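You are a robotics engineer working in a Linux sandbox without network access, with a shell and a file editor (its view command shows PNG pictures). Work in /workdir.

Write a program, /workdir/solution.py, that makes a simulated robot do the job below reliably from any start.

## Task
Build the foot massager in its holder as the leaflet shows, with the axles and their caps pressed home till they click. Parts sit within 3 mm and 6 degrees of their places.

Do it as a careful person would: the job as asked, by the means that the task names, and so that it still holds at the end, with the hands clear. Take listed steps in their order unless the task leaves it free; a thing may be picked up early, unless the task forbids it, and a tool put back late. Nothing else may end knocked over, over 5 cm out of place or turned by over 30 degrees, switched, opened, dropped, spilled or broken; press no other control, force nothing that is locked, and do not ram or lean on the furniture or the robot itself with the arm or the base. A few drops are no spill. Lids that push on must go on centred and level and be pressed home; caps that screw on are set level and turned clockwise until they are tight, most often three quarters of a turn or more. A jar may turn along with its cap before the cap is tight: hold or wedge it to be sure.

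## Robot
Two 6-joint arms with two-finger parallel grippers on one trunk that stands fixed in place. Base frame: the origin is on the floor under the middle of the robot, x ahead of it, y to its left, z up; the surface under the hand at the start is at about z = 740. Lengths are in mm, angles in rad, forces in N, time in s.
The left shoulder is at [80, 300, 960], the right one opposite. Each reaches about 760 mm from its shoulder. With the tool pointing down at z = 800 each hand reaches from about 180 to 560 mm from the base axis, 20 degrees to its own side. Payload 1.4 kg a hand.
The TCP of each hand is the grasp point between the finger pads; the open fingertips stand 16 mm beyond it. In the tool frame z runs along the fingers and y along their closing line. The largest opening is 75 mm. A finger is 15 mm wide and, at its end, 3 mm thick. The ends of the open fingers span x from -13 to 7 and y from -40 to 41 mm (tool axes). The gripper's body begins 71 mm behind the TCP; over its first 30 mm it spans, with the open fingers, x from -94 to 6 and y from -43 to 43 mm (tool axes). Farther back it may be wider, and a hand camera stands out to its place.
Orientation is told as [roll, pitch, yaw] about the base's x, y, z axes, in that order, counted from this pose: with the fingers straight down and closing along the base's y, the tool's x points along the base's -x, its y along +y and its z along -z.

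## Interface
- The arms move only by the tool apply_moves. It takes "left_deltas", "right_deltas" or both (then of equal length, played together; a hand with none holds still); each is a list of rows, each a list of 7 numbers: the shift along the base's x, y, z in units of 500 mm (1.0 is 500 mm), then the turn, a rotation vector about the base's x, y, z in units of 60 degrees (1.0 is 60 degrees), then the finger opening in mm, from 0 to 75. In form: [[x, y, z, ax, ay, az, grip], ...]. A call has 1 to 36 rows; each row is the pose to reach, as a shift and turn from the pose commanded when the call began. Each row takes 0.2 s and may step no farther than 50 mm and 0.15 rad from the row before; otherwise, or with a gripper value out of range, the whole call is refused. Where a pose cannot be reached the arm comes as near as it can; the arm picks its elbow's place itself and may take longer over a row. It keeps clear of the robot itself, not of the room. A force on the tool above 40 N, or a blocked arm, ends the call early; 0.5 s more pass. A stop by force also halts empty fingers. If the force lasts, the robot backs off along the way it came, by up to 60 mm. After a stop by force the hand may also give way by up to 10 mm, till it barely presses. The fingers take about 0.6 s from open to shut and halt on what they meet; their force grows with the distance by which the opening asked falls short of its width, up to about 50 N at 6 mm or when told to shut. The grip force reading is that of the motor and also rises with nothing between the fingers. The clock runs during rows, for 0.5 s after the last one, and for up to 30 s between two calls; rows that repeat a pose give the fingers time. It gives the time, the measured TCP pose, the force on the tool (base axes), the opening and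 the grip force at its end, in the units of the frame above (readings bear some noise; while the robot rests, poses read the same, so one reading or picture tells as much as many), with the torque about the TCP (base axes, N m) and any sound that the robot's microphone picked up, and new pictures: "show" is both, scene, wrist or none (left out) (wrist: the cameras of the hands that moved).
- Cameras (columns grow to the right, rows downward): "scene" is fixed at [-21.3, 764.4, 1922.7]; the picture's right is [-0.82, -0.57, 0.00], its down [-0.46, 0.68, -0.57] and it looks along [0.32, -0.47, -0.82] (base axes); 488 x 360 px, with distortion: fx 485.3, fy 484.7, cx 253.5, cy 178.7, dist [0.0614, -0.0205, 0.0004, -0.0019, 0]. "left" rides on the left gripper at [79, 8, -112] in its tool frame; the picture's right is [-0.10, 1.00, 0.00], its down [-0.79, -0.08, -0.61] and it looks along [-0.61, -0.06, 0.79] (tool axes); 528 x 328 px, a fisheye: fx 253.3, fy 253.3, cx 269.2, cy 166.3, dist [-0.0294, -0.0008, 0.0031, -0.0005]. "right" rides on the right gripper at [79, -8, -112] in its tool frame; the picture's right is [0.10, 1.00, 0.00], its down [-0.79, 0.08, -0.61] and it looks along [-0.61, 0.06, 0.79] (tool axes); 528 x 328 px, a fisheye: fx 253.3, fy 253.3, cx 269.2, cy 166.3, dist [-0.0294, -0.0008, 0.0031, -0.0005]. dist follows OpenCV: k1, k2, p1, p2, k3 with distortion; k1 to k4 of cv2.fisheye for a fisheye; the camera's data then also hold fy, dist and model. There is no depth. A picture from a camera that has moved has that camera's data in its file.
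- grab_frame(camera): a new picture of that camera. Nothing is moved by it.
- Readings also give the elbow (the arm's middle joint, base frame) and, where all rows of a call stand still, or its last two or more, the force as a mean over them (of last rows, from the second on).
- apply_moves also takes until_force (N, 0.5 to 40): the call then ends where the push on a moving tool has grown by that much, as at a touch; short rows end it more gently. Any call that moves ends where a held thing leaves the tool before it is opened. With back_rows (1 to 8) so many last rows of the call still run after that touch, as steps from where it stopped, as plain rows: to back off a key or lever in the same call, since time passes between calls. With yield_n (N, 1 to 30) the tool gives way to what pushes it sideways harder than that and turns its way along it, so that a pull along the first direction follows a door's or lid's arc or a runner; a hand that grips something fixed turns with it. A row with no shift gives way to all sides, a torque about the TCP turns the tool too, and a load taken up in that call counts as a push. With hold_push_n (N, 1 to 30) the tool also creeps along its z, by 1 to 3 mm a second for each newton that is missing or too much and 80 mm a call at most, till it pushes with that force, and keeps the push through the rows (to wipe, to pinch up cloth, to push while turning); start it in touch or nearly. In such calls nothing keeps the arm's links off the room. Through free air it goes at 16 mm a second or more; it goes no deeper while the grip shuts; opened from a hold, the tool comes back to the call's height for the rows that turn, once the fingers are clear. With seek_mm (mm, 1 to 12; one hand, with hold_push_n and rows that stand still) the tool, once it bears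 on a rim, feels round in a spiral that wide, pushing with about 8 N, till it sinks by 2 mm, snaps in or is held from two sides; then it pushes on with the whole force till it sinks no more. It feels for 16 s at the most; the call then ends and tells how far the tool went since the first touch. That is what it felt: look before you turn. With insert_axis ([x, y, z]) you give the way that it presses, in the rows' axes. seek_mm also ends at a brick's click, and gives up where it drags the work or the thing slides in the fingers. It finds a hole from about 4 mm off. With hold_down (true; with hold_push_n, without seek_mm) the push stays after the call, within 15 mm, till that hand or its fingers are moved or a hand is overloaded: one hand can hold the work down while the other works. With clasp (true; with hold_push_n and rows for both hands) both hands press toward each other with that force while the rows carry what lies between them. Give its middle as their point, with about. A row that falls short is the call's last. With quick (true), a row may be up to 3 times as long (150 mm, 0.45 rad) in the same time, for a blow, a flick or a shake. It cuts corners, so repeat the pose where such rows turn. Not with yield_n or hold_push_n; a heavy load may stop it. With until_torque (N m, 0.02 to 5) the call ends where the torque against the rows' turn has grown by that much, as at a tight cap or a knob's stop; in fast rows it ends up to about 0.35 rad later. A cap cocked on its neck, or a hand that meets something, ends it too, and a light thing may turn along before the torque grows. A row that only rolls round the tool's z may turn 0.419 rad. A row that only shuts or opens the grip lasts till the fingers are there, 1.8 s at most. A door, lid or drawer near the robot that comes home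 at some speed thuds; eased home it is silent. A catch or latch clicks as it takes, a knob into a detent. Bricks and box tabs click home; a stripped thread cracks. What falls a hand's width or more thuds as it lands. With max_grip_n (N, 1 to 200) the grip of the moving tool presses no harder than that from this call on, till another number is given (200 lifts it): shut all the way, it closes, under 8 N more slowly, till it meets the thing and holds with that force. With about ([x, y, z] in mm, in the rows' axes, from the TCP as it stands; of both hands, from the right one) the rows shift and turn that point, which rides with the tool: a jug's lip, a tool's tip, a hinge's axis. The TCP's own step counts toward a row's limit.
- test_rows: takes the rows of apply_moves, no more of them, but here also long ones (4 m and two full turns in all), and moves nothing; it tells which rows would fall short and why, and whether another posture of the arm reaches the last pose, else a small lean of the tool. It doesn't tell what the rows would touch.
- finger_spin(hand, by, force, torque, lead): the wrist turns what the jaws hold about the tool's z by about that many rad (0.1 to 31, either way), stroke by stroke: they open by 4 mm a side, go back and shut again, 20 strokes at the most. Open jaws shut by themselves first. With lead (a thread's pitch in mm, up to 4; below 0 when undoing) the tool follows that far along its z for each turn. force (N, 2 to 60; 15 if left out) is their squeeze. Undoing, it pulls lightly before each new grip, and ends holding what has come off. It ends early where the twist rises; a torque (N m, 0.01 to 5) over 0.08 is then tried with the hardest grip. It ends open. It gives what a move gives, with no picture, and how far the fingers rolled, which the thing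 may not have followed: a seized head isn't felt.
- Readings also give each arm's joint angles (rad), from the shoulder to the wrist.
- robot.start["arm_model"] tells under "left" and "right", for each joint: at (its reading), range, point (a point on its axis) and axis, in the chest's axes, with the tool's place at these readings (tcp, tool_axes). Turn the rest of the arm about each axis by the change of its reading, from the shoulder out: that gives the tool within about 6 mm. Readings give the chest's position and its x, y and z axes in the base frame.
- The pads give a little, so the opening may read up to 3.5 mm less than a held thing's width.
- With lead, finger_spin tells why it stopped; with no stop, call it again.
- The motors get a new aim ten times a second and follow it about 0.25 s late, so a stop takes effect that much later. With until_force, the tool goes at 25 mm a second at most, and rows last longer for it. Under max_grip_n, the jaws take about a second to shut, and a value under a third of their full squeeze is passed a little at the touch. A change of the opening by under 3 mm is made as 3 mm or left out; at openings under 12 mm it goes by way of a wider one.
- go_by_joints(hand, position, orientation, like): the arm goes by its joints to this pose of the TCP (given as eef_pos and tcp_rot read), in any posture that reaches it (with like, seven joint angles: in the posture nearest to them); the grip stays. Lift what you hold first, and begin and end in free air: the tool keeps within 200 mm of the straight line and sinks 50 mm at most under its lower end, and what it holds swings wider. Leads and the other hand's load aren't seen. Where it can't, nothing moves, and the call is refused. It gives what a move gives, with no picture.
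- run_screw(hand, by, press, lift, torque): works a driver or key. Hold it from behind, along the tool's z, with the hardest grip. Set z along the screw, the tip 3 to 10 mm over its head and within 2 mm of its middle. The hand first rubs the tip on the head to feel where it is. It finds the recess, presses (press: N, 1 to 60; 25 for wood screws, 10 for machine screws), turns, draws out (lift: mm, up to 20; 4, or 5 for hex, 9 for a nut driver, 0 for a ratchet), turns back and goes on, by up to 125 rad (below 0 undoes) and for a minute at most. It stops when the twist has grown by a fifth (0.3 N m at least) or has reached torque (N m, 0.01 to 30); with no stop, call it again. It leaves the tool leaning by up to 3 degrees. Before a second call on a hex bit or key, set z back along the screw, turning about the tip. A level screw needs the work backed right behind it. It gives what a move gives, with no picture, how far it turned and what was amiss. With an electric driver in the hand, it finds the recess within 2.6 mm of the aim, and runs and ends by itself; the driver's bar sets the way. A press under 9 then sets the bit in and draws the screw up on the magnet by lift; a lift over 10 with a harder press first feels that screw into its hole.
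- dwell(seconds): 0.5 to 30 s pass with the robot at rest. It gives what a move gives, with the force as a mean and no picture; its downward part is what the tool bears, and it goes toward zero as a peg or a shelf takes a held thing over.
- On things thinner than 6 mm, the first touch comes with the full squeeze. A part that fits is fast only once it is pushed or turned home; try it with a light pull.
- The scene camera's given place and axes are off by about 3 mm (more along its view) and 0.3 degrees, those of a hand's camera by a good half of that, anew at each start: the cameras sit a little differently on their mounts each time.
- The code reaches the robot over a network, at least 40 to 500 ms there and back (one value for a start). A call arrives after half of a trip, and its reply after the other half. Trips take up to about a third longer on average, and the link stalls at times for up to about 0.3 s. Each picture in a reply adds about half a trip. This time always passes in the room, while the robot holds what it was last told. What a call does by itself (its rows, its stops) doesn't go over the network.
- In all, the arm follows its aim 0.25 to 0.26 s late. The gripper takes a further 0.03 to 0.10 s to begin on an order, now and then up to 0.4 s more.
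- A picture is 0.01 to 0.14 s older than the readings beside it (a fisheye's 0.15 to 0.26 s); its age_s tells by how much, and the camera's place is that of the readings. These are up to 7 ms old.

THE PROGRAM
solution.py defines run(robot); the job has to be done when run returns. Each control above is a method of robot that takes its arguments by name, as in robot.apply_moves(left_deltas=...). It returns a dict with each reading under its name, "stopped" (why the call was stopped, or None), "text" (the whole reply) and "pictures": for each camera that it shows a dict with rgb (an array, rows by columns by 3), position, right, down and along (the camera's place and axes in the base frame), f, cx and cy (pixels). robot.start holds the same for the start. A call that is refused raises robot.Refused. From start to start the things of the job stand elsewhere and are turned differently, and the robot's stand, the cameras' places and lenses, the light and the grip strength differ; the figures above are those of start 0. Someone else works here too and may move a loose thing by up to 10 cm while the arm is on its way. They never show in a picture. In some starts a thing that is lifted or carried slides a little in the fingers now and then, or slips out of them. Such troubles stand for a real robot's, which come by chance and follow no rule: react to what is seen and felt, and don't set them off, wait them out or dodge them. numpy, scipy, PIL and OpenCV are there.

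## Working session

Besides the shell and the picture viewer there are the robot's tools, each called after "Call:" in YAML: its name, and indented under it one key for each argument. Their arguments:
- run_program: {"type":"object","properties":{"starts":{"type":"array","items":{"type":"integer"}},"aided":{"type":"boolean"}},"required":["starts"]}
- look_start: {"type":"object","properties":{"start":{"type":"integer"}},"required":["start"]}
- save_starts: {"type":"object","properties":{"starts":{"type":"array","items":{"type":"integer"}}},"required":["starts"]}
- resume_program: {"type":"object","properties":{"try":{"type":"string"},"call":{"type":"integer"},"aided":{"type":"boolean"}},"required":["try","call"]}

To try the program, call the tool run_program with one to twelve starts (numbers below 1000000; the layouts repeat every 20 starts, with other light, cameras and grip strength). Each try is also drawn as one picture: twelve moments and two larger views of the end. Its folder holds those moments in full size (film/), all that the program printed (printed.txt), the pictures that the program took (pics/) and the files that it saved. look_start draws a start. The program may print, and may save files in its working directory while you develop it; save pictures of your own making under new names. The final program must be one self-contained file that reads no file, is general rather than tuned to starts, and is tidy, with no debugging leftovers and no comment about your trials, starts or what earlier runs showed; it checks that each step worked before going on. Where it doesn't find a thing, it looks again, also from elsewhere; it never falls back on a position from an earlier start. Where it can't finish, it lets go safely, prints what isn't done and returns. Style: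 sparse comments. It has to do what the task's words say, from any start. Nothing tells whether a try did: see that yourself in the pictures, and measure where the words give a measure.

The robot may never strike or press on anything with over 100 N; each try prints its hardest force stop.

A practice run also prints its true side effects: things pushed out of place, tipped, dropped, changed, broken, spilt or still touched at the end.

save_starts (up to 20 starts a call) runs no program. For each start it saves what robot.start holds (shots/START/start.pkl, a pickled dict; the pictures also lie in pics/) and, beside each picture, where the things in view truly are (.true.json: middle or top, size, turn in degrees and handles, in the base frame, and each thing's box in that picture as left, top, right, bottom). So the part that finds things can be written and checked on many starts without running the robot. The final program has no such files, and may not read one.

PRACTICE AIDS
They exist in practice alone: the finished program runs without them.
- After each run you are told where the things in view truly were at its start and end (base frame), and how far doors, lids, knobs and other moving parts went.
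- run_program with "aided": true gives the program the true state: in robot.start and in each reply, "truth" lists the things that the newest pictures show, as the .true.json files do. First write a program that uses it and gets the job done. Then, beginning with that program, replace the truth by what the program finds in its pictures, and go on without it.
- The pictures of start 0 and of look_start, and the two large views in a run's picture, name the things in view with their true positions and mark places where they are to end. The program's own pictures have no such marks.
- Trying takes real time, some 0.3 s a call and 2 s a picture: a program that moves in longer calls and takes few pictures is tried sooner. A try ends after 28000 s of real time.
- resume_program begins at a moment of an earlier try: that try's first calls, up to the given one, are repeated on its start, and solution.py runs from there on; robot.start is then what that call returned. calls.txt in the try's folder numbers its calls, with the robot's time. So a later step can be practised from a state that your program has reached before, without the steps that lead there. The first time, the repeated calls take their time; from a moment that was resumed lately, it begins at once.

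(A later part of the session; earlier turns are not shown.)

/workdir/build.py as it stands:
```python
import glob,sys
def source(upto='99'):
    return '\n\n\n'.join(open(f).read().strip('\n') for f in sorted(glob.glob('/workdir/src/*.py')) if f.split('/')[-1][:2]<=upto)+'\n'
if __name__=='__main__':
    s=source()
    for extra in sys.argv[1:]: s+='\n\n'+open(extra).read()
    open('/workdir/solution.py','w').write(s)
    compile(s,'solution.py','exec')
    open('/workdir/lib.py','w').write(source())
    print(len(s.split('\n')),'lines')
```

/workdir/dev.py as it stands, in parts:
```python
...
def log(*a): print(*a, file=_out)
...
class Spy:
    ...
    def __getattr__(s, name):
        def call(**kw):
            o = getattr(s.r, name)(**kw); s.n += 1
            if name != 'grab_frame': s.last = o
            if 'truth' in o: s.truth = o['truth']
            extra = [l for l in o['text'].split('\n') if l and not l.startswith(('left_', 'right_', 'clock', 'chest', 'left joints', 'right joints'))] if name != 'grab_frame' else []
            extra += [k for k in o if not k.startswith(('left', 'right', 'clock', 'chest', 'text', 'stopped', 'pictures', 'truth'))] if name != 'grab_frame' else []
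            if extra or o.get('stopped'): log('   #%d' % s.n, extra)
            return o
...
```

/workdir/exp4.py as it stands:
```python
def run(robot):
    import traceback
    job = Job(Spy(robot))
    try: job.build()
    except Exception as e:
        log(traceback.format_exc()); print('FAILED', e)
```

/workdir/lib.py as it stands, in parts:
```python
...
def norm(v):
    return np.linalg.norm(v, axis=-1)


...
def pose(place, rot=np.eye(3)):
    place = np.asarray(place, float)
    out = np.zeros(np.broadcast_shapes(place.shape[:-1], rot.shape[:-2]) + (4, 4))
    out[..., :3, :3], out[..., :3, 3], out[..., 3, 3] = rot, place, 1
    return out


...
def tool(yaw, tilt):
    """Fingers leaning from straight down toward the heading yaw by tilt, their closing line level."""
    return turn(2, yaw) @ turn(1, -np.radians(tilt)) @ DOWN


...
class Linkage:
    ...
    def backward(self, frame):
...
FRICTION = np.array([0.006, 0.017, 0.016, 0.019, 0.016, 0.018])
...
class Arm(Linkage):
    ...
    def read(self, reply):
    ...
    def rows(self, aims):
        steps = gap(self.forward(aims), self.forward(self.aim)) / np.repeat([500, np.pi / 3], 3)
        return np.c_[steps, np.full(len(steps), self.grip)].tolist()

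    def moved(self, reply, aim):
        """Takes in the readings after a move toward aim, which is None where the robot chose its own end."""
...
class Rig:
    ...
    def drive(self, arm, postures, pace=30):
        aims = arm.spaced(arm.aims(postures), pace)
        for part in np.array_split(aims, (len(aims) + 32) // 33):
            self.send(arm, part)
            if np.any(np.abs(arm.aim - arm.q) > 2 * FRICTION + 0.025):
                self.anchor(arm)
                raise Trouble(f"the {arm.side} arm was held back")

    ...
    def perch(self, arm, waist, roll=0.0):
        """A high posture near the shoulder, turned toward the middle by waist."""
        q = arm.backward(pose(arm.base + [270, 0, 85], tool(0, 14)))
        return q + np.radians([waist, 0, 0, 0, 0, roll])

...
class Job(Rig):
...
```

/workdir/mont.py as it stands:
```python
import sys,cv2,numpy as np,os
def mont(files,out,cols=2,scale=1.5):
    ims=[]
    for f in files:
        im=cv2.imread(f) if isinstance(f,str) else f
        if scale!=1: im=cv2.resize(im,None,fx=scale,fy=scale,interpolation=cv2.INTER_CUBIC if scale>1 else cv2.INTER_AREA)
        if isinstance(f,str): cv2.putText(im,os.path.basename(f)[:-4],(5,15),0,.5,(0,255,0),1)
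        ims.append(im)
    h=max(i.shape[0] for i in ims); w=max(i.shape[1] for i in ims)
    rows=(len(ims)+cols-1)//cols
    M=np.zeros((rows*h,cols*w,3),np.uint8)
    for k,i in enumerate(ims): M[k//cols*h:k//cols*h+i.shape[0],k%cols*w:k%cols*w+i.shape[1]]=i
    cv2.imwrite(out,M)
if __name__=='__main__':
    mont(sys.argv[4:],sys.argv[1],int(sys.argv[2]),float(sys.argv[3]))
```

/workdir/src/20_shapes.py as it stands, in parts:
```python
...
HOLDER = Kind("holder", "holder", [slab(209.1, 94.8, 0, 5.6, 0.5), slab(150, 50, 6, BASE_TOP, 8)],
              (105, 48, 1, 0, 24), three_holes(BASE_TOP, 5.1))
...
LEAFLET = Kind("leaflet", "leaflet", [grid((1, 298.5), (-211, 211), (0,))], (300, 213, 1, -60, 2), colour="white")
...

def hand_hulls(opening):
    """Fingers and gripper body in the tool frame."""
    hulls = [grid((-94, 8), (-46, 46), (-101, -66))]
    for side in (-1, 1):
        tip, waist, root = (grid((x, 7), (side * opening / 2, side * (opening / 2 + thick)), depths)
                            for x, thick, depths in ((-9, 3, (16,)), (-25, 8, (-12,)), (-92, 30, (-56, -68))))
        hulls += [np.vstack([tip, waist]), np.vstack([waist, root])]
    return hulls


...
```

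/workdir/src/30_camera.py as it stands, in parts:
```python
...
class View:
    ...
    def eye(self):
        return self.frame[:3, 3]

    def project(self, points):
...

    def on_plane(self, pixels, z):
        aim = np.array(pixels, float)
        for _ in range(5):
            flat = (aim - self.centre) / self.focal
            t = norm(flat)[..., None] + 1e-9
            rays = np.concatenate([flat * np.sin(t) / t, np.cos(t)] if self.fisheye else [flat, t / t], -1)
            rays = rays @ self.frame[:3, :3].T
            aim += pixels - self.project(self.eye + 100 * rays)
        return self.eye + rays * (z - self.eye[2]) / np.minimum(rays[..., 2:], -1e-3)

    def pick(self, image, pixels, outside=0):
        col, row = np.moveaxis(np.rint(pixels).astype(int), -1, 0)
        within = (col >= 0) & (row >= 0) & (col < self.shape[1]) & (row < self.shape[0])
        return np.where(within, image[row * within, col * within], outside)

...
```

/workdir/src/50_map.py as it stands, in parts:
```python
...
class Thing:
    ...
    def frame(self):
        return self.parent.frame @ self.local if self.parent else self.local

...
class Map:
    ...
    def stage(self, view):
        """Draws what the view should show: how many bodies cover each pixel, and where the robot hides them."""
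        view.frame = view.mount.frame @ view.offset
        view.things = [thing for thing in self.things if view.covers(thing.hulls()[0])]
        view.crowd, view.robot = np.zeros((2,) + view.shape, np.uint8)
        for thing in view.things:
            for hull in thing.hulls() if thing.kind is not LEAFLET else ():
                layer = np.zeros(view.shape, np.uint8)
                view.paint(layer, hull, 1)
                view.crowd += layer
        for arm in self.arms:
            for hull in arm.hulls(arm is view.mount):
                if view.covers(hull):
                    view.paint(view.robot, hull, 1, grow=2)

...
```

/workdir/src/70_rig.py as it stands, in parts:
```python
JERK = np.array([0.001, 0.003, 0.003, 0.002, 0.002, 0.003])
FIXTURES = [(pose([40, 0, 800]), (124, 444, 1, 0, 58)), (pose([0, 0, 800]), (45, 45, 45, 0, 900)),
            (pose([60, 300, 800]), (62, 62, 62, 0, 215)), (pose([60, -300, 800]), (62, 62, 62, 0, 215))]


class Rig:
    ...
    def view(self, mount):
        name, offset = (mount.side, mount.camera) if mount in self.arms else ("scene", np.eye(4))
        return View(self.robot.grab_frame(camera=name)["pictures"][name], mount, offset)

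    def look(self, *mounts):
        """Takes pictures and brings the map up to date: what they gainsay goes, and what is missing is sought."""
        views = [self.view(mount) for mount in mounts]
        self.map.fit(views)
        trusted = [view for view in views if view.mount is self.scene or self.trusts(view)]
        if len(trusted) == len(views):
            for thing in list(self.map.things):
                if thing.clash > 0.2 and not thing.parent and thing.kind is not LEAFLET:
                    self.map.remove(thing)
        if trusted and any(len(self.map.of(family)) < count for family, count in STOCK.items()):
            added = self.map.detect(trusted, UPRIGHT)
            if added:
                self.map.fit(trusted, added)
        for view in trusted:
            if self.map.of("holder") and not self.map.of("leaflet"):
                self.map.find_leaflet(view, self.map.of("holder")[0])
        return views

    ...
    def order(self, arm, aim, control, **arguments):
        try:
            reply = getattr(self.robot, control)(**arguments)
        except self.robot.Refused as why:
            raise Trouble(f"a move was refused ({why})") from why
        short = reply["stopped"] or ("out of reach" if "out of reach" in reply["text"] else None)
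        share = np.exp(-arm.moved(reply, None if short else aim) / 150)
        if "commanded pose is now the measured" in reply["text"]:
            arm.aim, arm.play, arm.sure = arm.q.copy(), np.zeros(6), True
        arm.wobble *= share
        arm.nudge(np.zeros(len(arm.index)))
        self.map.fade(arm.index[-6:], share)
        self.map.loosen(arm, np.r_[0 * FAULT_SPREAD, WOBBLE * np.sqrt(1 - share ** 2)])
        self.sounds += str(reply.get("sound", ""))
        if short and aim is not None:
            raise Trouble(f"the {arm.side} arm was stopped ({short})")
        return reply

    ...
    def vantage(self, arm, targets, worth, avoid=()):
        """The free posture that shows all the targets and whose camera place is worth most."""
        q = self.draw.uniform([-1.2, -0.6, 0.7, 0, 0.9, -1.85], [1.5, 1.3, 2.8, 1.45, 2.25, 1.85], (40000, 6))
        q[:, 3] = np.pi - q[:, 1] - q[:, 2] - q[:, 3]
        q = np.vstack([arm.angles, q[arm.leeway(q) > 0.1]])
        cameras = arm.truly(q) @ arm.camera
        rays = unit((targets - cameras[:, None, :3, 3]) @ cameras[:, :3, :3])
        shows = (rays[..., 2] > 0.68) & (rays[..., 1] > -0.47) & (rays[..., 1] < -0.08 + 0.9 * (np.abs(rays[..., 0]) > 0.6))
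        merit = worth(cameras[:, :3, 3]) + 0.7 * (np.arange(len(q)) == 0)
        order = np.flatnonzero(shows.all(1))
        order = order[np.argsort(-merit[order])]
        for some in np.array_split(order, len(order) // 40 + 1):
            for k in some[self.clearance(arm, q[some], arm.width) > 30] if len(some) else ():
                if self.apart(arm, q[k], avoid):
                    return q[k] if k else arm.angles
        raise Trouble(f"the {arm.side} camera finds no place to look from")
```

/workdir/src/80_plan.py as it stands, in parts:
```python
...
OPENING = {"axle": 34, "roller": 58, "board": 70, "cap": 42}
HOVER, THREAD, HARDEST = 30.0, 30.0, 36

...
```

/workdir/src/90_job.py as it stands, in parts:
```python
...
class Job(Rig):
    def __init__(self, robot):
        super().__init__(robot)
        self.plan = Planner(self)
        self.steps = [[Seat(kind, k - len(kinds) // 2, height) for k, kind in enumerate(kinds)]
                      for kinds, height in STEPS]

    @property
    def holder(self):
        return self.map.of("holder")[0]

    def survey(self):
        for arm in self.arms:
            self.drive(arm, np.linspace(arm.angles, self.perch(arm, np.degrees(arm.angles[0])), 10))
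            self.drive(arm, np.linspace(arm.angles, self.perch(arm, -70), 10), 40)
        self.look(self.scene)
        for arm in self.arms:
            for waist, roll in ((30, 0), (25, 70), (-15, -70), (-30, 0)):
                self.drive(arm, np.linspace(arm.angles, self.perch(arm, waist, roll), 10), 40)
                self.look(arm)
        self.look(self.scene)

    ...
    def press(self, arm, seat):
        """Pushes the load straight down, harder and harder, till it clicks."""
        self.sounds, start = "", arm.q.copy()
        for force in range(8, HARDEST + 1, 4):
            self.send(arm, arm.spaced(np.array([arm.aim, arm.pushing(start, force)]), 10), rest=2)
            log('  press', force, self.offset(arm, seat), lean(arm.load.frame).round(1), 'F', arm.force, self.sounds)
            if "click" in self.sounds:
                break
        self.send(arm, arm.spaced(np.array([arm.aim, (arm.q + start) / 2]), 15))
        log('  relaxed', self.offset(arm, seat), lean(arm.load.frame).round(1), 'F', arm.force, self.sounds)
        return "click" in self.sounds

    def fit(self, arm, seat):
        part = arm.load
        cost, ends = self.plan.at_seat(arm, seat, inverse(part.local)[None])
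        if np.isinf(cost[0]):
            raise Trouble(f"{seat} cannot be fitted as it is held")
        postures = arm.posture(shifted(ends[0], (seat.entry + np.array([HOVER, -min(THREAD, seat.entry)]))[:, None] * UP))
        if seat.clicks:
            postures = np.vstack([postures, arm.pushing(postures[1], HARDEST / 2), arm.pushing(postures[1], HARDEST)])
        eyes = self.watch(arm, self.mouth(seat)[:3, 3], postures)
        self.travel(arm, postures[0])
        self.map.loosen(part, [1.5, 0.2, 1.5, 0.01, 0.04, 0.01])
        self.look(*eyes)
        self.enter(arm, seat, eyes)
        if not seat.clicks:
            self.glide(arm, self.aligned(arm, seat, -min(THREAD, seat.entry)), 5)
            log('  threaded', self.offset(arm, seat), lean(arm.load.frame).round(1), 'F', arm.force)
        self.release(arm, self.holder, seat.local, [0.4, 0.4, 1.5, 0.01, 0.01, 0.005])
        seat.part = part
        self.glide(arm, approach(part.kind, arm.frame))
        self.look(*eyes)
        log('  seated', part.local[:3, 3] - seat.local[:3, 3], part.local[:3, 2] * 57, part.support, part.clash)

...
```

View /workdir/v/a.png

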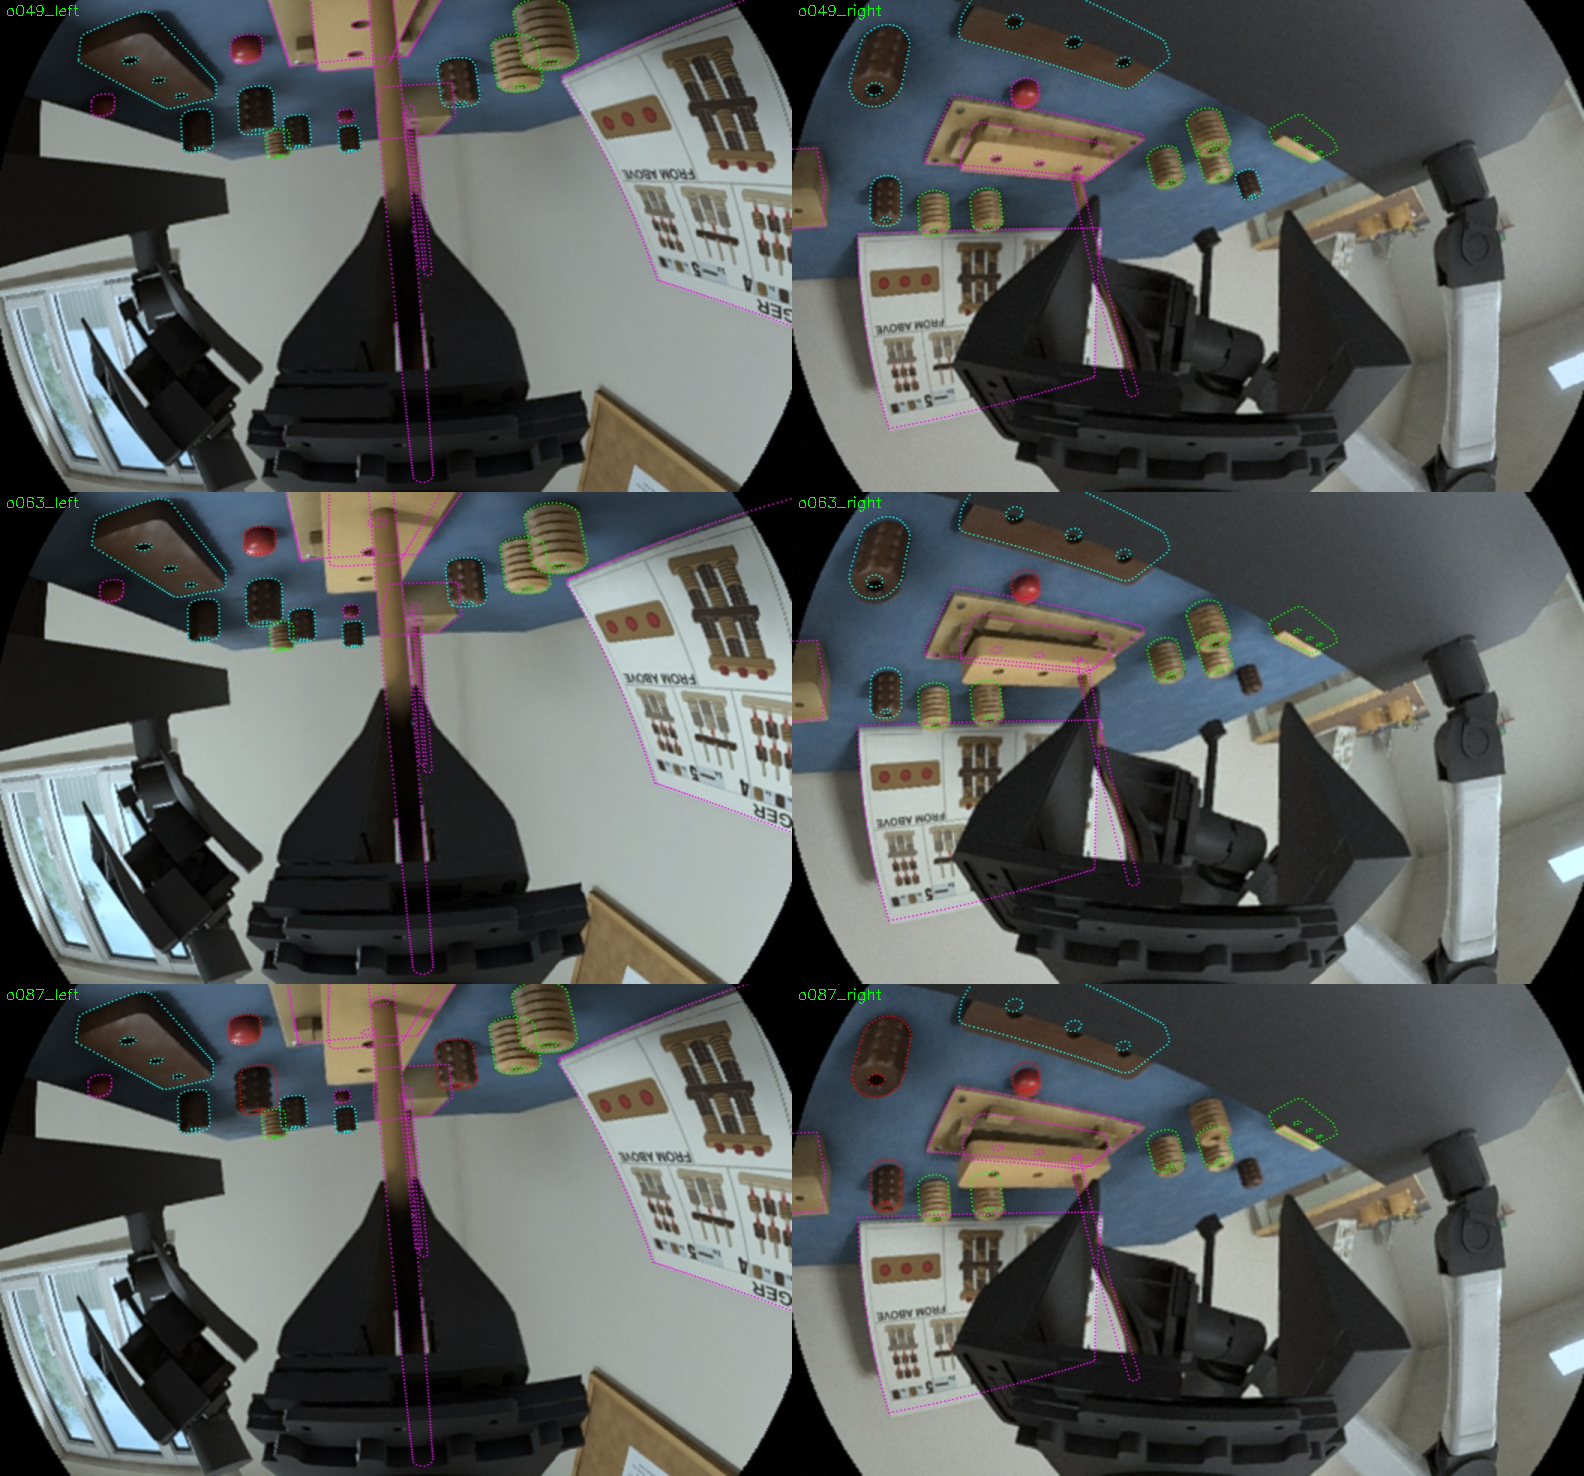

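```bash
cd /workdir
python3 - <<'EOF'
s=open('/workdir/src/70_rig.py').read()
s=s.replace('''FIXTURES = [(pose([40, 0, 800]), (124, 444, 1, 0, 58)), (pose([0, 0, 800]), (45, 45, 45, 0, 900)),
            (pose([60, 300, 800]), (62, 62, 62, 0, 215)), (pose([60, -300, 800]), (62, 62, 62, 0, 215))]
''','')
s=s.replace('self.sounds += str(reply.get("sound", ""))','self.sounds += str(reply.get("heard", ""))')
s=s.replace("if thing.clash > 0.2 and not thing.parent and thing.kind is not LEAFLET:","if thing.clash > 0.2 and not thing.parent and thing.kind not in (LEAFLET, HOLDER):")
s=s.replace('''        merit = worth''','''        shows &= ~shelved(cameras[:, None, :3, 3], targets - cameras[:, None, :3, 3])
        merit = worth''')
open('/workdir/src/70_rig.py','w').write(s)
s=open('/workdir/src/20_shapes.py').read()
s=s.replace('''

def hand_hulls(''','''
# The robot's shelf, trunk and shoulders.
FIXTURES = [(pose([40, 0, 800]), (124, 444, 1, 0, 58)), (pose([0, 0, 800]), (45, 45, 45, 0, 900)),
            (pose([60, 300, 800]), (62, 62, 62, 0, 215)), (pose([60, -300, 800]), (62, 62, 62, 0, 215))]


def shelved(eye, rays):
    """Whether the rays from eye meet the robot's shelf."""
    ends = [(corner - eye) / (rays + 1e-9) for corner in ([-84, -444, 800], [166, 444, 860])]
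    return np.minimum(*ends).max(-1).clip(0) < np.maximum(*ends).min(-1)


def hand_hulls(''')
open('/workdir/src/20_shapes.py','w').write(s)
s=open('/workdir/src/30_camera.py').read()
a=s.index('    def on_plane('); b=s.index('    def pick(')
s=s[:a]+'''    def rays(self, pixels):
        aim = np.array(pixels, float)
        for _ in range(4):
            flat = (aim - self.centre) / self.focal
            t = norm(flat)[..., None] + 1e-9
            rays = np.concatenate([flat * np.sin(t) / t, np.cos(t)] if self.fisheye else [flat, t / t], -1)
            rays = rays @ self.frame[:3, :3].T
            aim += pixels - self.project(self.eye + 100 * rays)
        return rays

    def on_plane(self, pixels, z):
        rays = self.rays(pixels)
        return self.eye + rays * (z - self.eye[2]) / np.minimum(rays[..., 2:], -1e-3)

    def shelf(self):
        coarse = np.stack(np.meshgrid(np.arange(3.5, self.shape[1], 8), np.arange(3.5, self.shape[0], 8)), -1)
        hidden = cv2.dilate(shelved(self.eye, self.rays(coarse)).astype(np.uint8), np.ones((2, 2)))
        return cv2.resize(hidden, self.shape[::-1], interpolation=cv2.INTER_NEAREST)

'''+s[b:]
open('/workdir/src/30_camera.py','w').write(s)
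s=open('/workdir/src/50_map.py').read()
s=s.replace("view.crowd, view.robot = np.zeros((2,) + view.shape, np.uint8)","view.crowd, view.robot = np.zeros(view.shape, np.uint8), view.shelf()")
open('/workdir/src/50_map.py','w').write(s)
s=open('/workdir/src/90_job.py').read()
s=s.replace('''            if "click" in self.sounds:
                break''','''            if self.clicked or arm.force[2] > 33:
                break''').replace('return "click" in self.sounds','return self.clicked')
s=s.replace('''    def survey(self):''','''    @property
    def clicked(self):
        return "snap" in self.sounds or "click" in self.sounds

    def survey(self):''')
s=s.replace("[0.4, 0.4, 1.5, 0.01, 0.01, 0.005]","[0.7, 0.7, 1.5, 0.01, 0.01, 0.005]")
open('/workdir/src/90_job.py','w').write(s)
s=open('/workdir/src/80_plan.py').read()
s=s.replace("30.0, 30.0, 36","30.0, 30.0, 40")
open('/workdir/src/80_plan.py','w').write(s)
d=open('/workdir/dev.py').read()
d=d.replace("'pictures', 'truth'))]","'pictures', 'truth', 'heard'))]")
open('/workdir/dev.py','w').write(d)
EOF
python3 build.py dev.py exp4.py
```

```text
1512 lines
```

Call:
run_program:
  starts: [2]

```text
start 2: the program ran to its end; ended at 128 s after 92 calls; force stops 0; side effects: none; picture: runs/013_start2/film.png
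truly, at the start (base frame, mm): ribbed roller middle [277.0, 190.0, 761.0], turned 111.0 degrees; knobbed roller middle [214.0, -158.0, 761.0], turned -95.0 degrees; ribbed roller middle [509.0, -26.0, 761.0], turned -156.0 degrees; knobbed roller middle [317.0, -273.0, 761.0], turned -161.0 degrees; ribbed roller middle [323.0, 265.0, 761.0], turned -100.0 degrees; knobbed roller middle [291.0, -122.0, 761.0], turned -23.0 degrees; middle rail middle [242.0, -3.0, 747.0], turned -91.0 degrees; knobbed roller middle [393.0, -406.0, 761.0], turned -62.0 degrees; ribbed roller middle [498.0, 39.0, 761.0], turned -167.0 degrees; knobbed roller middle [480.0, -89.0, 761.0], turned -10.0 degrees; ribbed roller middle [278.0, -350.0, 761.0], turned -133.0 degrees; knobbed roller middle [353.0, 404.0, 761.0], turned 93.0 degrees; ribbed roller middle [355.0, 207.0, 761.0], turned -2.0 degrees; end board middle [230.0, 378.0, 749.0], turned -90.0 degrees; wooden axle middle [462.0, -192.0, 860.0], turned -85.0 degrees; wooden axle middle [466.0, -240.0, 860.0], turned -85.0 degrees
truly, at the end (base frame, mm): ribbed roller middle [277.0, 190.0, 761.0], turned 111.0 degrees; knobbed roller middle [214.0, -158.0, 761.0], turned -95.0 degrees; ribbed roller middle [509.0, -26.0, 761.0], turned -156.0 degrees; knobbed roller middle [317.0, -273.0, 761.0], turned -161.0 degrees; ribbed roller middle [323.0, 265.0, 761.0], turned -100.0 degrees; knobbed roller middle [291.0, -122.0, 761.0], turned -23.0 degrees; middle rail middle [242.0, -3.0, 747.0], turned -91.0 degrees; knobbed roller middle [393.0, -406.0, 761.0], turned -62.0 degrees; ribbed roller middle [498.0, 39.0, 761.0], turned -167.0 degrees; knobbed roller middle [480.0, -89.0, 761.0], turned -10.0 degrees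; ribbed roller middle [278.0, -350.0, 761.0], turned -133.0 degrees; knobbed roller middle [353.0, 404.0, 761.0], turned 93.0 degrees; ribbed roller middle [355.0, 207.0, 761.0], turned -2.0 degrees; end board middle [230.0, 378.0, 749.0], turned -90.0 degrees; wooden axle middle [381.0, 97.0, 862.0], turned -86.0 degrees; wooden axle middle [458.0, -204.0, 860.0], turned -84.0 degrees
FAILED no axle is within reach
```

```bash
cd /workdir; sed -n 11,75p runs/013_start2/log.txt | cut -c1-200; R=runs/013_start2; ls $R/*.jpg | xargs -n1 basename | tr '\n' ' '
```

```text
PLAN #22 the axle at -14 mm over hole 3 left [ 465.38 -189.91  747.98] [ 0.25 -0.83 -0.5 ] None 0.3
  look #24 left moved [-2.6  0.9 -1.3] 0.14deg sup 99399600980 0.3s
  look #26 left moved [ 1.  -0.4  0.6] 0.35deg sup 990985086 0.2s
  settle #27 1 1 calls [-1.8  0.6 -7.8  0.6  0.5 -0.5] -> [-0.6 -0.2  0.2  0.1 -0.3 -0.8]
  look #29 left moved [0.3 0.  0.3] 0.04deg sup 990394095 0.2s
  width 8.9 in hand [87.82 -2.07 55.66] [-0.86 -0.   -0.5 ]
  look #34 left moved [-1.  -2.1 -0.9] 0.22deg sup 9999999999887494 +mid -axl -axl -axl 0.8s
  look #34 right moved [-1.2  0.3  0.3] 1.01deg sup 09999999999699897494 +mid -axl -axl -axl 0.8s
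  look #37 left moved [0.7 0.5 1. ] 0.32deg sup 99999899997988484 0.5s
  look #37 right moved [ 0.1 -0.2 -0.4] 0.02deg sup 09999998999799798484 0.5s
  settle #51 13 14 calls [ 1.4 -2.  -2.4 -0.  -0.  -0. ] -> [ 2.8 -0.7  0.2 -0.4 -0.5 -0.6]
  look #53 left moved [ 0.7 -0.4  0.7] 0.52deg sup 98998779788957483 0.5s
  look #53 right moved [-0.  -0.1 -0. ] 0.07deg sup 09896987579578897483 0.5s
  settle #61 8 8 calls [ 1.1 -0.8 -0.5 -0.4  0.  -0. ] -> [ 0.4 -0.   0.5 -0.3  0.1  0. ]
  look #63 left moved [-1.3  0.1 -0.4] 0.21deg sup 98999869777878393 -kno 0.5s
  look #63 right moved [ 0.1 -0.1  0. ] 0.06deg sup 0989699856977788393 -kno 0.5s
  settle #77 13 14 calls [ 2.  -0.6  0.9 -0.6 -0.1 -0. ] -> [-1.7  0.2  0.3 -0.5  0.7  0.1]
  look #79 left moved [1.1 1.1 0.4] 0.37deg sup 9799796876672959 +cap -kno -cap 0.7s
  look #79 right moved [-0.2  0.   0. ] 0.03deg sup 097959749687672959 +cap -kno -cap 0.7s
  settle #81 2 2 calls [-3.5 -1.  -0.3 -0.6  0.9 -0. ] -> [-0.4  0.1 -0.5 -0.2 -0.5 -1. ]
  dipped [-1.39  0.52 -1.06] F [-1.4  0.6  4.9] lag [ -6.  30.   4. -15.   6.   7.]
  press 8 [ 2.05 -0.47 -3.36] 1.1 F [ 1.8 -1.1  4.8] 
  press 12 [ 4.27 -0.95 -5.42] 1.4 F [ 0.9 -2.4  7.9] 
  press 16 [ 5.74  0.37 -8.99] 1.8 F [ 2.3 -0.6 10.3] 
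  press 20 [  6.21   1.41 -10.61] 2.1 F [ 1.1 -2.3 13.2] 
   #87 ['heard: snap']
  press 24 [  8.29   3.36 -16.4 ] 3.0 F [ 1.4 -2.4 16.2] snap
  relaxed [  2.13  -0.47 -11.14] 1.6 F [-0.8 -1.2 -2.4] snap
  look #92 left moved [-0.1 -1.   1. ] 0.25deg sup 9798986855539399 +kno +cap -rib -cap -kno 0.8s
  look #92 right moved [-0.1  0.1 -0. ] 0.03deg sup 09796898685539399 +kno +cap -rib -cap -kno 0.8s
  seated [0.09 0.29 0.14] [ 0.26 -0.77 56.99] 0.984375 0.0
Traceback (most recent call last):
  File "solution.py", line 1509, in run
    try: job.build()
         ~~~~~~~~~^^
  File "solution.py", line 1435, in build
    self.mount(seat)
    ~~~~~~~~~~^^^^^^
  File "solution.py", line 1422, in mount
    arm, part, goal, spot = self.plan.fetch(self.loose(seat.kind), seat)
                            ~~~~~~~~~~~~~~~^^^^^^^^^^^^^^^^^^^^^^^^^^^^^
  File "solution.py", line 1229, in fetch
    raise Trouble(f"no {kind.name} is within reach")
<run_path>.Trouble: no axle is within reach

o005_scene.jpg o007_left.jpg o009_left.jpg o011_left.jpg o013_left.jpg o015_right.jpg o017_right.jpg o019_right.jpg o021_right.jpg o022_scene.jpg o024_left.jpg o026_left.jpg o029_left.jpg o034_left.jpg o034_right.jpg o037_left.jpg o037_right.jpg o053_left.jpg o053_right.jpg o063_left.jpg o063_right.jpg o079_left.jpg o079_right.jpg o092_left.jpg o092_right.jpg 
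```

```bash
cd /workdir; R=runs/013_start2; python3 mont.py v/a.png 2 0.75 $R/o029_left.jpg $R/o034_right.jpg $R/o063_left.jpg $R/o079_right.jpg; sed -n 13,42p $R/moves.txt | cut -c1-150
```

```text
23 left 25 daim [ 1262.7   830.4   -63.5 -1495.2  -516.6  -258.2] dq [ 1251.3   808.3   -41.8 -1466.   -520.2  -221.5] lag [  4.  22. -12. -30. -15. -
25 left 4 daim [  43.7  167.1 -275.1  137.7   75.8   77.5] dq [  41.7  157.2 -263.7   84.2   49.2   45.1] lag [  6.  32. -23.  24.  12.  17.] F [-5.  
27 left 1 daim [  0.   13.4   0.    0.  -30.6 -36.4] dq [ 0.4 13.1 -2.   3.3 -2.5 -1.7] lag [  5.  32. -21.  21. -16. -17.] F [-4.8  4.9  1. ] tau [-0
28 left 1 daim [0. 0. 0. 0. 0. 0.] dq [-0.1  2.1 -5.7  5.5  0.5 -6.6] lag [  5.  30. -15.  15. -17. -11.] F [-5.2  4.8  0.7] tau [-0.62 -0.32 -1.64 -1
30 left 6 daim [  -1.1 -121.   -70.1  149.7   18.9   12.5] dq [ -1.8 -62.7 -46.9 133.8  -0.4  -0.2] lag [  6. -28. -39.  31.   3.   2.] F [-0.8  0.7 -
31 right 18 daim [ 1368.7  -213.3  1088.2 -1355.9  -116.4   720.8] dq [ 1348.9  -240.3  1062.8 -1315.4  -165.    719.1] lag [ 12.   6.  24. -39.  27. 
32 left 12 daim [-546.9 -702.1 1082.5  -52.8 -472.8 -552.1] dq [-544.8 -700.1 1028.    14.  -456.3 -542.7] lag [  4. -30.  16. -36. -14.  -7.] F [ 4. 
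35 left 5 daim [  24.3   83.3   59.7 -144.4   58.3   49. ] dq [  15.6   31.5   62.5 -145.2   22.    18.9] lag [ 13.  22.  13. -35.  22.  23.] F [-0.1 
38 left 1 daim [  4.5  11.5   0.  -16.2   0.    0. ] dq [  6.7  12.1   2.  -26.1   4.1   7. ] lag [ 11.  21.  11. -25.  18.  16.] F [-0.6  1.1  2.9] t
39 left 1 daim [-17.8   0.    0.    0.    0.   10.5] dq [-5.2  2.  -0.  -1.7  1.7  6.8] lag [ -2.  19.  11. -23.  17.  19.] F [-1.5  0.4  2.1] tau [-0
40 left 1 daim [ -6.5 -35.3   0.   42.2   0.    0. ] dq [-5.7 -1.7  0.2  3.8  0.5  0.3] lag [ -3. -14.  11.  15.  16.  19.] F [ 1.8 -0.9 -0.7] tau [-0
41 left 1 daim [ 8.7 -4.7  0.   8.6  0.   0. ] dq [ 2.5  0.   0.3  0.2 -0.2  6.8] lag [  3. -19.  10.  23.  16.  12.] F [ 3.1  0.1 -1.6] tau [ 0.55 -0
42 left 1 daim [ 4.7 -4.1  0.   5.4  0.   0. ] dq [ 3.  -0.3  1.3  9.8  2.9 -0.2] lag [  5. -23.   9.  19.  13.  12.] F [ 3.5  0.1 -1.8] tau [ 0.68 -0
43 left 1 daim [  5.7  -7.5   0.    0.    0.  -35.6] dq [  4.4  -1.8   0.2  11.1  -0.3 -11.9] lag [  6. -29.   9.   8.  14. -11.] F [ 2.4 -1.1 -2.5] t
44 left 1 daim [  1.6  -6.    0.  -37.1   0.    0. ] dq [ 0.2 -5.4  0.2 -2.  -0.2 -0.2] lag [  8. -29.   9. -27.  14. -11.] F [ 4.3  0.6 -1.5] tau [ 1
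45 left 1 daim [  1.3   0.    0.  -20.2   0.    0. ] dq [  0.7  -1.    0.6 -13.6  -1.3  -3.3] lag [  8. -28.   8. -34.  15.  -8.] F [ 4.2 -0.4 -1.3] t
46 left 1 daim [ 0.   0.   0.  -6.7  0.   0. ] dq [  0.6  -0.4   0.7 -19.4   1.6   1.7] lag [  8. -28.   8. -21.  13.  -9.] F [ 3.7 -0.2 -1.4] tau [ 0
47 left 1 daim [ 0.   0.   0.  45.8  0.   0. ] dq [ 3.  -1.7  0.2 10.2  5.3 -2.1] lag [  5. -26.   7.  14.   8.  -7.] F [ 1.8 -0.5 -1.4] tau [ 0.18 -0
48 left 1 daim [ 0.   0.   0.  10.8  0.   0. ] dq [-1.3 -0.  -0.   4.  -0.4 -0.1] lag [  6. -26.   7.  21.   9.  -7.] F [ 4.2 -1.  -1.4] tau [ 0.47 -0
49 left 2 daim [ 0.  42.7  0.   0.   0.  37.8] dq [ 1.7  2.   0.   7.2  1.9 14.2] lag [ 4. 15.  7. 14.  7. 17.] F [1.  0.3 1.8] tau [0.25 0.77 0.9  0.
50 left 1 daim [  0.    0.    0.    0.    0.  -36.3] dq [-1.7 -0.3 -0.2  1.6 -0.3 -5. ] lag [  6.  15.   8.  12.   7. -15.] F [-0.6  0.6  1. ] tau [ 0
51 left 1 daim [  2.1   3.2   0.  -32.7   0.    0. ] dq [ 1.3  0.3  0.3 -1.7 -0.9  0. ] lag [  7.  18.   7. -19.   8. -15.] F [-0.5  0.5  1.7] tau [ 0
54 left 1 daim [  0.    4.7   0.  -11.1   0.   36.4] dq [ 0.3  5.1  0.1 -0.1 -0.3  3.8] lag [  7.  18.   7. -30.   8.  18.] F [-0.7  1.4  2.3] tau [ 0
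55 left 1 daim [  0.    0.    0.  -10.    0.    7.4] dq [ -0.4   1.7   1.7 -18.   -0.2   3.5] lag [  7.  16.   5. -22.   8.  22.] F [-0.8 -0.2  3.2] t
56 left 1 daim [-13.    0.    0.    0.    0.   15.2] dq [-4.3  2.3 -1.6 -0.9  1.4 13.6] lag [ -2.  13.   7. -21.   7.  23.] F [-0.1  0.2  1.4] tau [-0
57 left 1 daim [ -6.4 -30.3   0.   39.4   0.    0. ] dq [-7.7 -0.2  0.   3.1  0.5  5.4] lag [ -1. -17.   7.  16.   6.  18.] F [ 1.  -0.7 -1.6] tau [-0
58 left 1 daim [10.  -6.1  0.   7.7  0.   0. ] dq [ 5.  -0.4  1.3  4.6 -0.2  3.7] lag [  4. -22.   6.  19.   7.  14.] F [ 1.5 -0.7 -1.5] tau [ 0.04 -0
59 left 1 daim [ 4.  -5.9  0.   0.   0.   0. ] dq [ 1.8 -1.5  0.6  7.3 -1.4  1.9] lag [  7. -27.   5.  11.   8.  12.] F [ 2.9 -0.4 -0.6] tau [ 0.39  0
60 left 1 daim [  5.8  -7.7   0.    0.    0.  -47.8] dq [  6.   -5.4  -0.4  -0.3  -0.7 -16.4] lag [  6. -29.   6.  12.   9. -19.] F [ 4.1  0.2 -2.3] t
61 left 1 daim [  0.    0.    0.    0.    0.  -12.7] dq [  0.    0.2   0.2   0.4   0.2 -13.8] lag [  6. -29.   5.  11.   8. -18.] F [ 3.3 -0.9 -1.7] t
```

View /workdir/v/a.png

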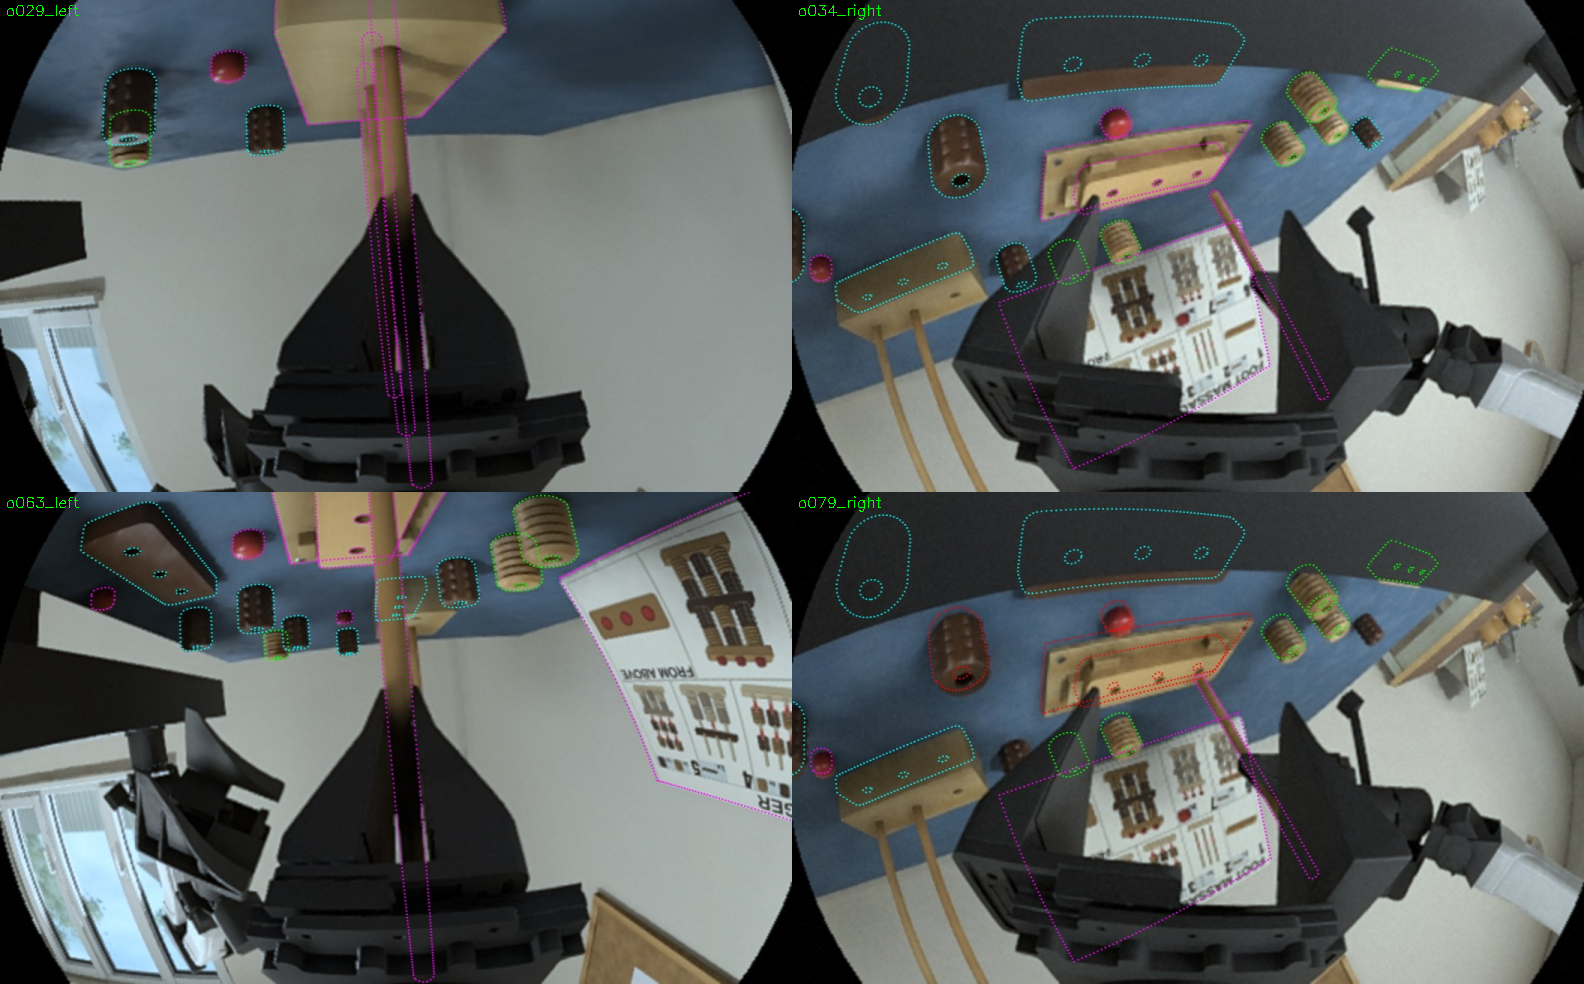

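```bash
cd /workdir; cat > exp6.py <<'EOF'
def run(robot):
    job = Job(Spy(robot)); L, R = job.arms
    for arm in job.arms:
        job.drive(arm, np.linspace(arm.angles, job.perch(arm, np.degrees(arm.angles[0])), 10))
        job.drive(arm, np.linspace(arm.angles, job.perch(arm, -25), 10), 40)
    D = []; rng = np.random.default_rng(0)
    def both(tag, f):
        aims = [f(a) for a in job.arms]; q0 = [a.q.copy() for a in job.arms]; a0 = [a.aim.copy() for a in job.arms]
        o = robot.apply_moves(left_deltas=L.rows(aims[0]), right_deltas=R.rows(aims[1]))
        for a, s, q, b in zip(job.arms, aims, q0, a0):
            a.moved(o, s[-1]); D.append((tag, a.side, q, b, s, a.q.copy()))
    for reach, z, tilt in ((330, 1010, 35), (520, 1010, 50)):
        for arm in job.arms:
            yaw = arm.angles[0] * arm.sign
            job.drive(arm, np.linspace(arm.angles, arm.backward(pose(arm.base * [1, 1, 0] + [reach * np.cos(yaw), reach * np.sin(yaw), z], tool(yaw + .3, tilt))), 10))
        both('zero', lambda a: np.array([a.q] * 3))
        for j in range(6):
            for n in (1, 2):
                for amp in (1.2, 1.6, 2.0, 2.5, 3.2):
                    for way in (1, 1, -1, -1):
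                        both(('pulse', reach, j, n, amp * way), lambda a: np.array([a.q + np.eye(6)[j] * FRICTION * amp * way] * n + [a.q] * 2))
        for n, top, low, count in ((1, 3.0, 1.0, 16), (1, 2.2, 1.0, 16), (1, 4, 1, 24), (2, 1.8, .7, 12), (1, 2.2, 2.2, 10)):
            for k in range(8):
                step = rng.uniform(-.008, .008, 6)
                amps = np.repeat(np.linspace(top, low, count) * (-1) ** (np.arange(count) + k), n)
                both(('dither', reach, n, top, low), lambda a: a.q + step + np.r_[amps, 0, 0][:, None] * FRICTION)
    pickle.dump(D, open('pulse.pkl', 'wb'))
EOF
python3 build.py dev.py exp6.py
```

```text
1533 lines
```

Call:
run_program:
  starts: [2]

```text
start 2: the program crashed; ended at 327 s after 248 calls; force stops 0; side effects: none; picture: runs/014_start2/film.png
truly, at the start (base frame, mm): ribbed roller middle [277.0, 190.0, 761.0], turned 111.0 degrees; knobbed roller middle [214.0, -158.0, 761.0], turned -95.0 degrees; ribbed roller middle [509.0, -26.0, 761.0], turned -156.0 degrees; knobbed roller middle [317.0, -273.0, 761.0], turned -161.0 degrees; ribbed roller middle [323.0, 265.0, 761.0], turned -100.0 degrees; knobbed roller middle [291.0, -122.0, 761.0], turned -23.0 degrees; middle rail middle [242.0, -3.0, 747.0], turned -91.0 degrees; knobbed roller middle [393.0, -406.0, 761.0], turned -62.0 degrees; ribbed roller middle [498.0, 39.0, 761.0], turned -167.0 degrees; knobbed roller middle [480.0, -89.0, 761.0], turned -10.0 degrees; ribbed roller middle [278.0, -350.0, 761.0], turned -133.0 degrees; knobbed roller middle [353.0, 404.0, 761.0], turned 93.0 degrees; ribbed roller middle [355.0, 207.0, 761.0], turned -2.0 degrees; end board middle [230.0, 378.0, 749.0], turned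 -90.0 degrees; wooden axle middle [462.0, -192.0, 860.0], turned -85.0 degrees; wooden axle middle [466.0, -240.0, 860.0], turned -85.0 degrees
truly, at the end (base frame, mm): ribbed roller middle [277.0, 190.0, 761.0], turned 111.0 degrees; knobbed roller middle [214.0, -158.0, 761.0], turned -95.0 degrees; ribbed roller middle [509.0, -26.0, 761.0], turned -156.0 degrees; knobbed roller middle [317.0, -273.0, 761.0], turned -161.0 degrees; ribbed roller middle [323.0, 265.0, 761.0], turned -100.0 degrees; knobbed roller middle [291.0, -122.0, 761.0], turned -23.0 degrees; middle rail middle [242.0, -3.0, 747.0], turned -91.0 degrees; knobbed roller middle [393.0, -406.0, 761.0], turned -62.0 degrees; ribbed roller middle [498.0, 39.0, 761.0], turned -167.0 degrees; knobbed roller middle [480.0, -89.0, 761.0], turned -10.0 degrees; ribbed roller middle [278.0, -350.0, 761.0], turned -133.0 degrees; knobbed roller middle [353.0, 404.0, 761.0], turned 93.0 degrees; ribbed roller middle [355.0, 207.0, 761.0], turned -2.0 degrees; end board middle [230.0, 378.0, 749.0], turned -90.0 degrees; wooden axle middle [462.0, -192.0, 860.0], turned -85.0 degrees; wooden axle middle [466.0, -240.0, 860.0], turned -85.0 degrees
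Traceback (most recent call last):
  File "solution.py", line 1531, in run
    both(('dither', reach, n, top, low), lambda a: a.q + step + np.r_[amps, 0, 0][:, None] * FRICTION)
    ~~~~^^^^^^^^^^^^^^^^^^^^^^^^^^^^^^^^^^^^^^^^^^^^^^^^^^^^^^^^^^^^^^^^^^^^^^^^^^^^^^^^^^^^^^^^^^^^^^
  File "solution.py", line 1514, in both
    o = robot.apply_moves(left_deltas=L.rows(aims[0]), right_deltas=R.rows(aims[1]))
Refused: row 1 steps farther than a row can; nothing moved
```

```bash
cd /workdir; python3 - <<'EOF'
s=open('exp6.py').read()
s=s.replace("        o = robot.apply_moves(left_deltas=L.rows(aims[0]), right_deltas=R.rows(aims[1]))\n","        try: o = robot.apply_moves(left_deltas=L.rows(aims[0]), right_deltas=R.rows(aims[1]))\n        except robot.Refused: return log('refused', tag)\n")
s=s.replace("np.r_[amps, 0, 0][:, None] * FRICTION)","np.r_[amps, 0, 0][:, None] * FRICTION * [1, 1, -1, 1, 1, 1])\n        pickle.dump(D, open('pulse.pkl', 'wb'))")
s=s.replace("(1, 4, 1, 24), ","")
open('exp6.py','w').write(s)
EOF
python3 build.py dev.py exp6.py
```

```text
1535 lines
```

Call:
run_program:
  starts: [3]

```text
start 3: the program ran to its end; ended at 948 s after 554 calls; force stops 0; side effects: none; picture: runs/015_start3/film.png
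truly, at the start (base frame, mm): ribbed roller middle [395.0, 218.0, 761.0], turned -116.0 degrees; knobbed roller middle [352.0, -389.0, 761.0], turned 58.0 degrees; ribbed roller middle [535.0, -47.0, 761.0], turned 46.0 degrees; knobbed roller middle [545.0, -269.0, 761.0], turned 57.0 degrees; ribbed roller middle [270.0, 295.0, 761.0], turned 82.0 degrees; knobbed roller middle [462.0, 91.0, 761.0], turned -109.0 degrees; middle rail middle [282.0, -159.0, 747.0], turned 171.0 degrees; knobbed roller middle [467.0, -360.0, 761.0], turned 43.0 degrees; ribbed roller middle [570.0, 53.0, 761.0], turned -115.0 degrees; knobbed roller middle [405.0, -552.0, 761.0], turned 143.0 degrees; ribbed roller middle [245.0, -273.0, 761.0], turned 156.0 degrees; knobbed roller middle [511.0, 207.0, 761.0], turned 25.0 degrees; ribbed roller middle [565.0, -165.0, 761.0], turned -37.0 degrees; end board middle [289.0, 132.0, 749.0], turned -102.0 degrees; wooden axle middle [569.0, -350.0, 860.0], turned -79.0 degrees; wooden axle middle [578.0, -397.0, 860.0], turned -79.0 degrees
truly, at the end (base frame, mm): ribbed roller middle [395.0, 218.0, 761.0], turned -116.0 degrees; knobbed roller middle [352.0, -389.0, 761.0], turned 58.0 degrees; ribbed roller middle [535.0, -47.0, 761.0], turned 46.0 degrees; knobbed roller middle [545.0, -269.0, 761.0], turned 57.0 degrees; ribbed roller middle [270.0, 295.0, 761.0], turned 82.0 degrees; knobbed roller middle [462.0, 91.0, 761.0], turned -109.0 degrees; middle rail middle [282.0, -159.0, 747.0], turned 171.0 degrees; knobbed roller middle [467.0, -360.0, 761.0], turned 43.0 degrees; ribbed roller middle [570.0, 53.0, 761.0], turned -115.0 degrees; knobbed roller middle [405.0, -552.0, 761.0], turned 143.0 degrees; ribbed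 roller middle [245.0, -273.0, 761.0], turned 156.0 degrees; knobbed roller middle [511.0, 207.0, 761.0], turned 25.0 degrees; ribbed roller middle [565.0, -165.0, 761.0], turned -37.0 degrees; end board middle [289.0, 132.0, 749.0], turned -102.0 degrees; wooden axle middle [569.0, -350.0, 860.0], turned -79.0 degrees; wooden axle middle [578.0, -397.0, 860.0], turned -79.0 degrees
```

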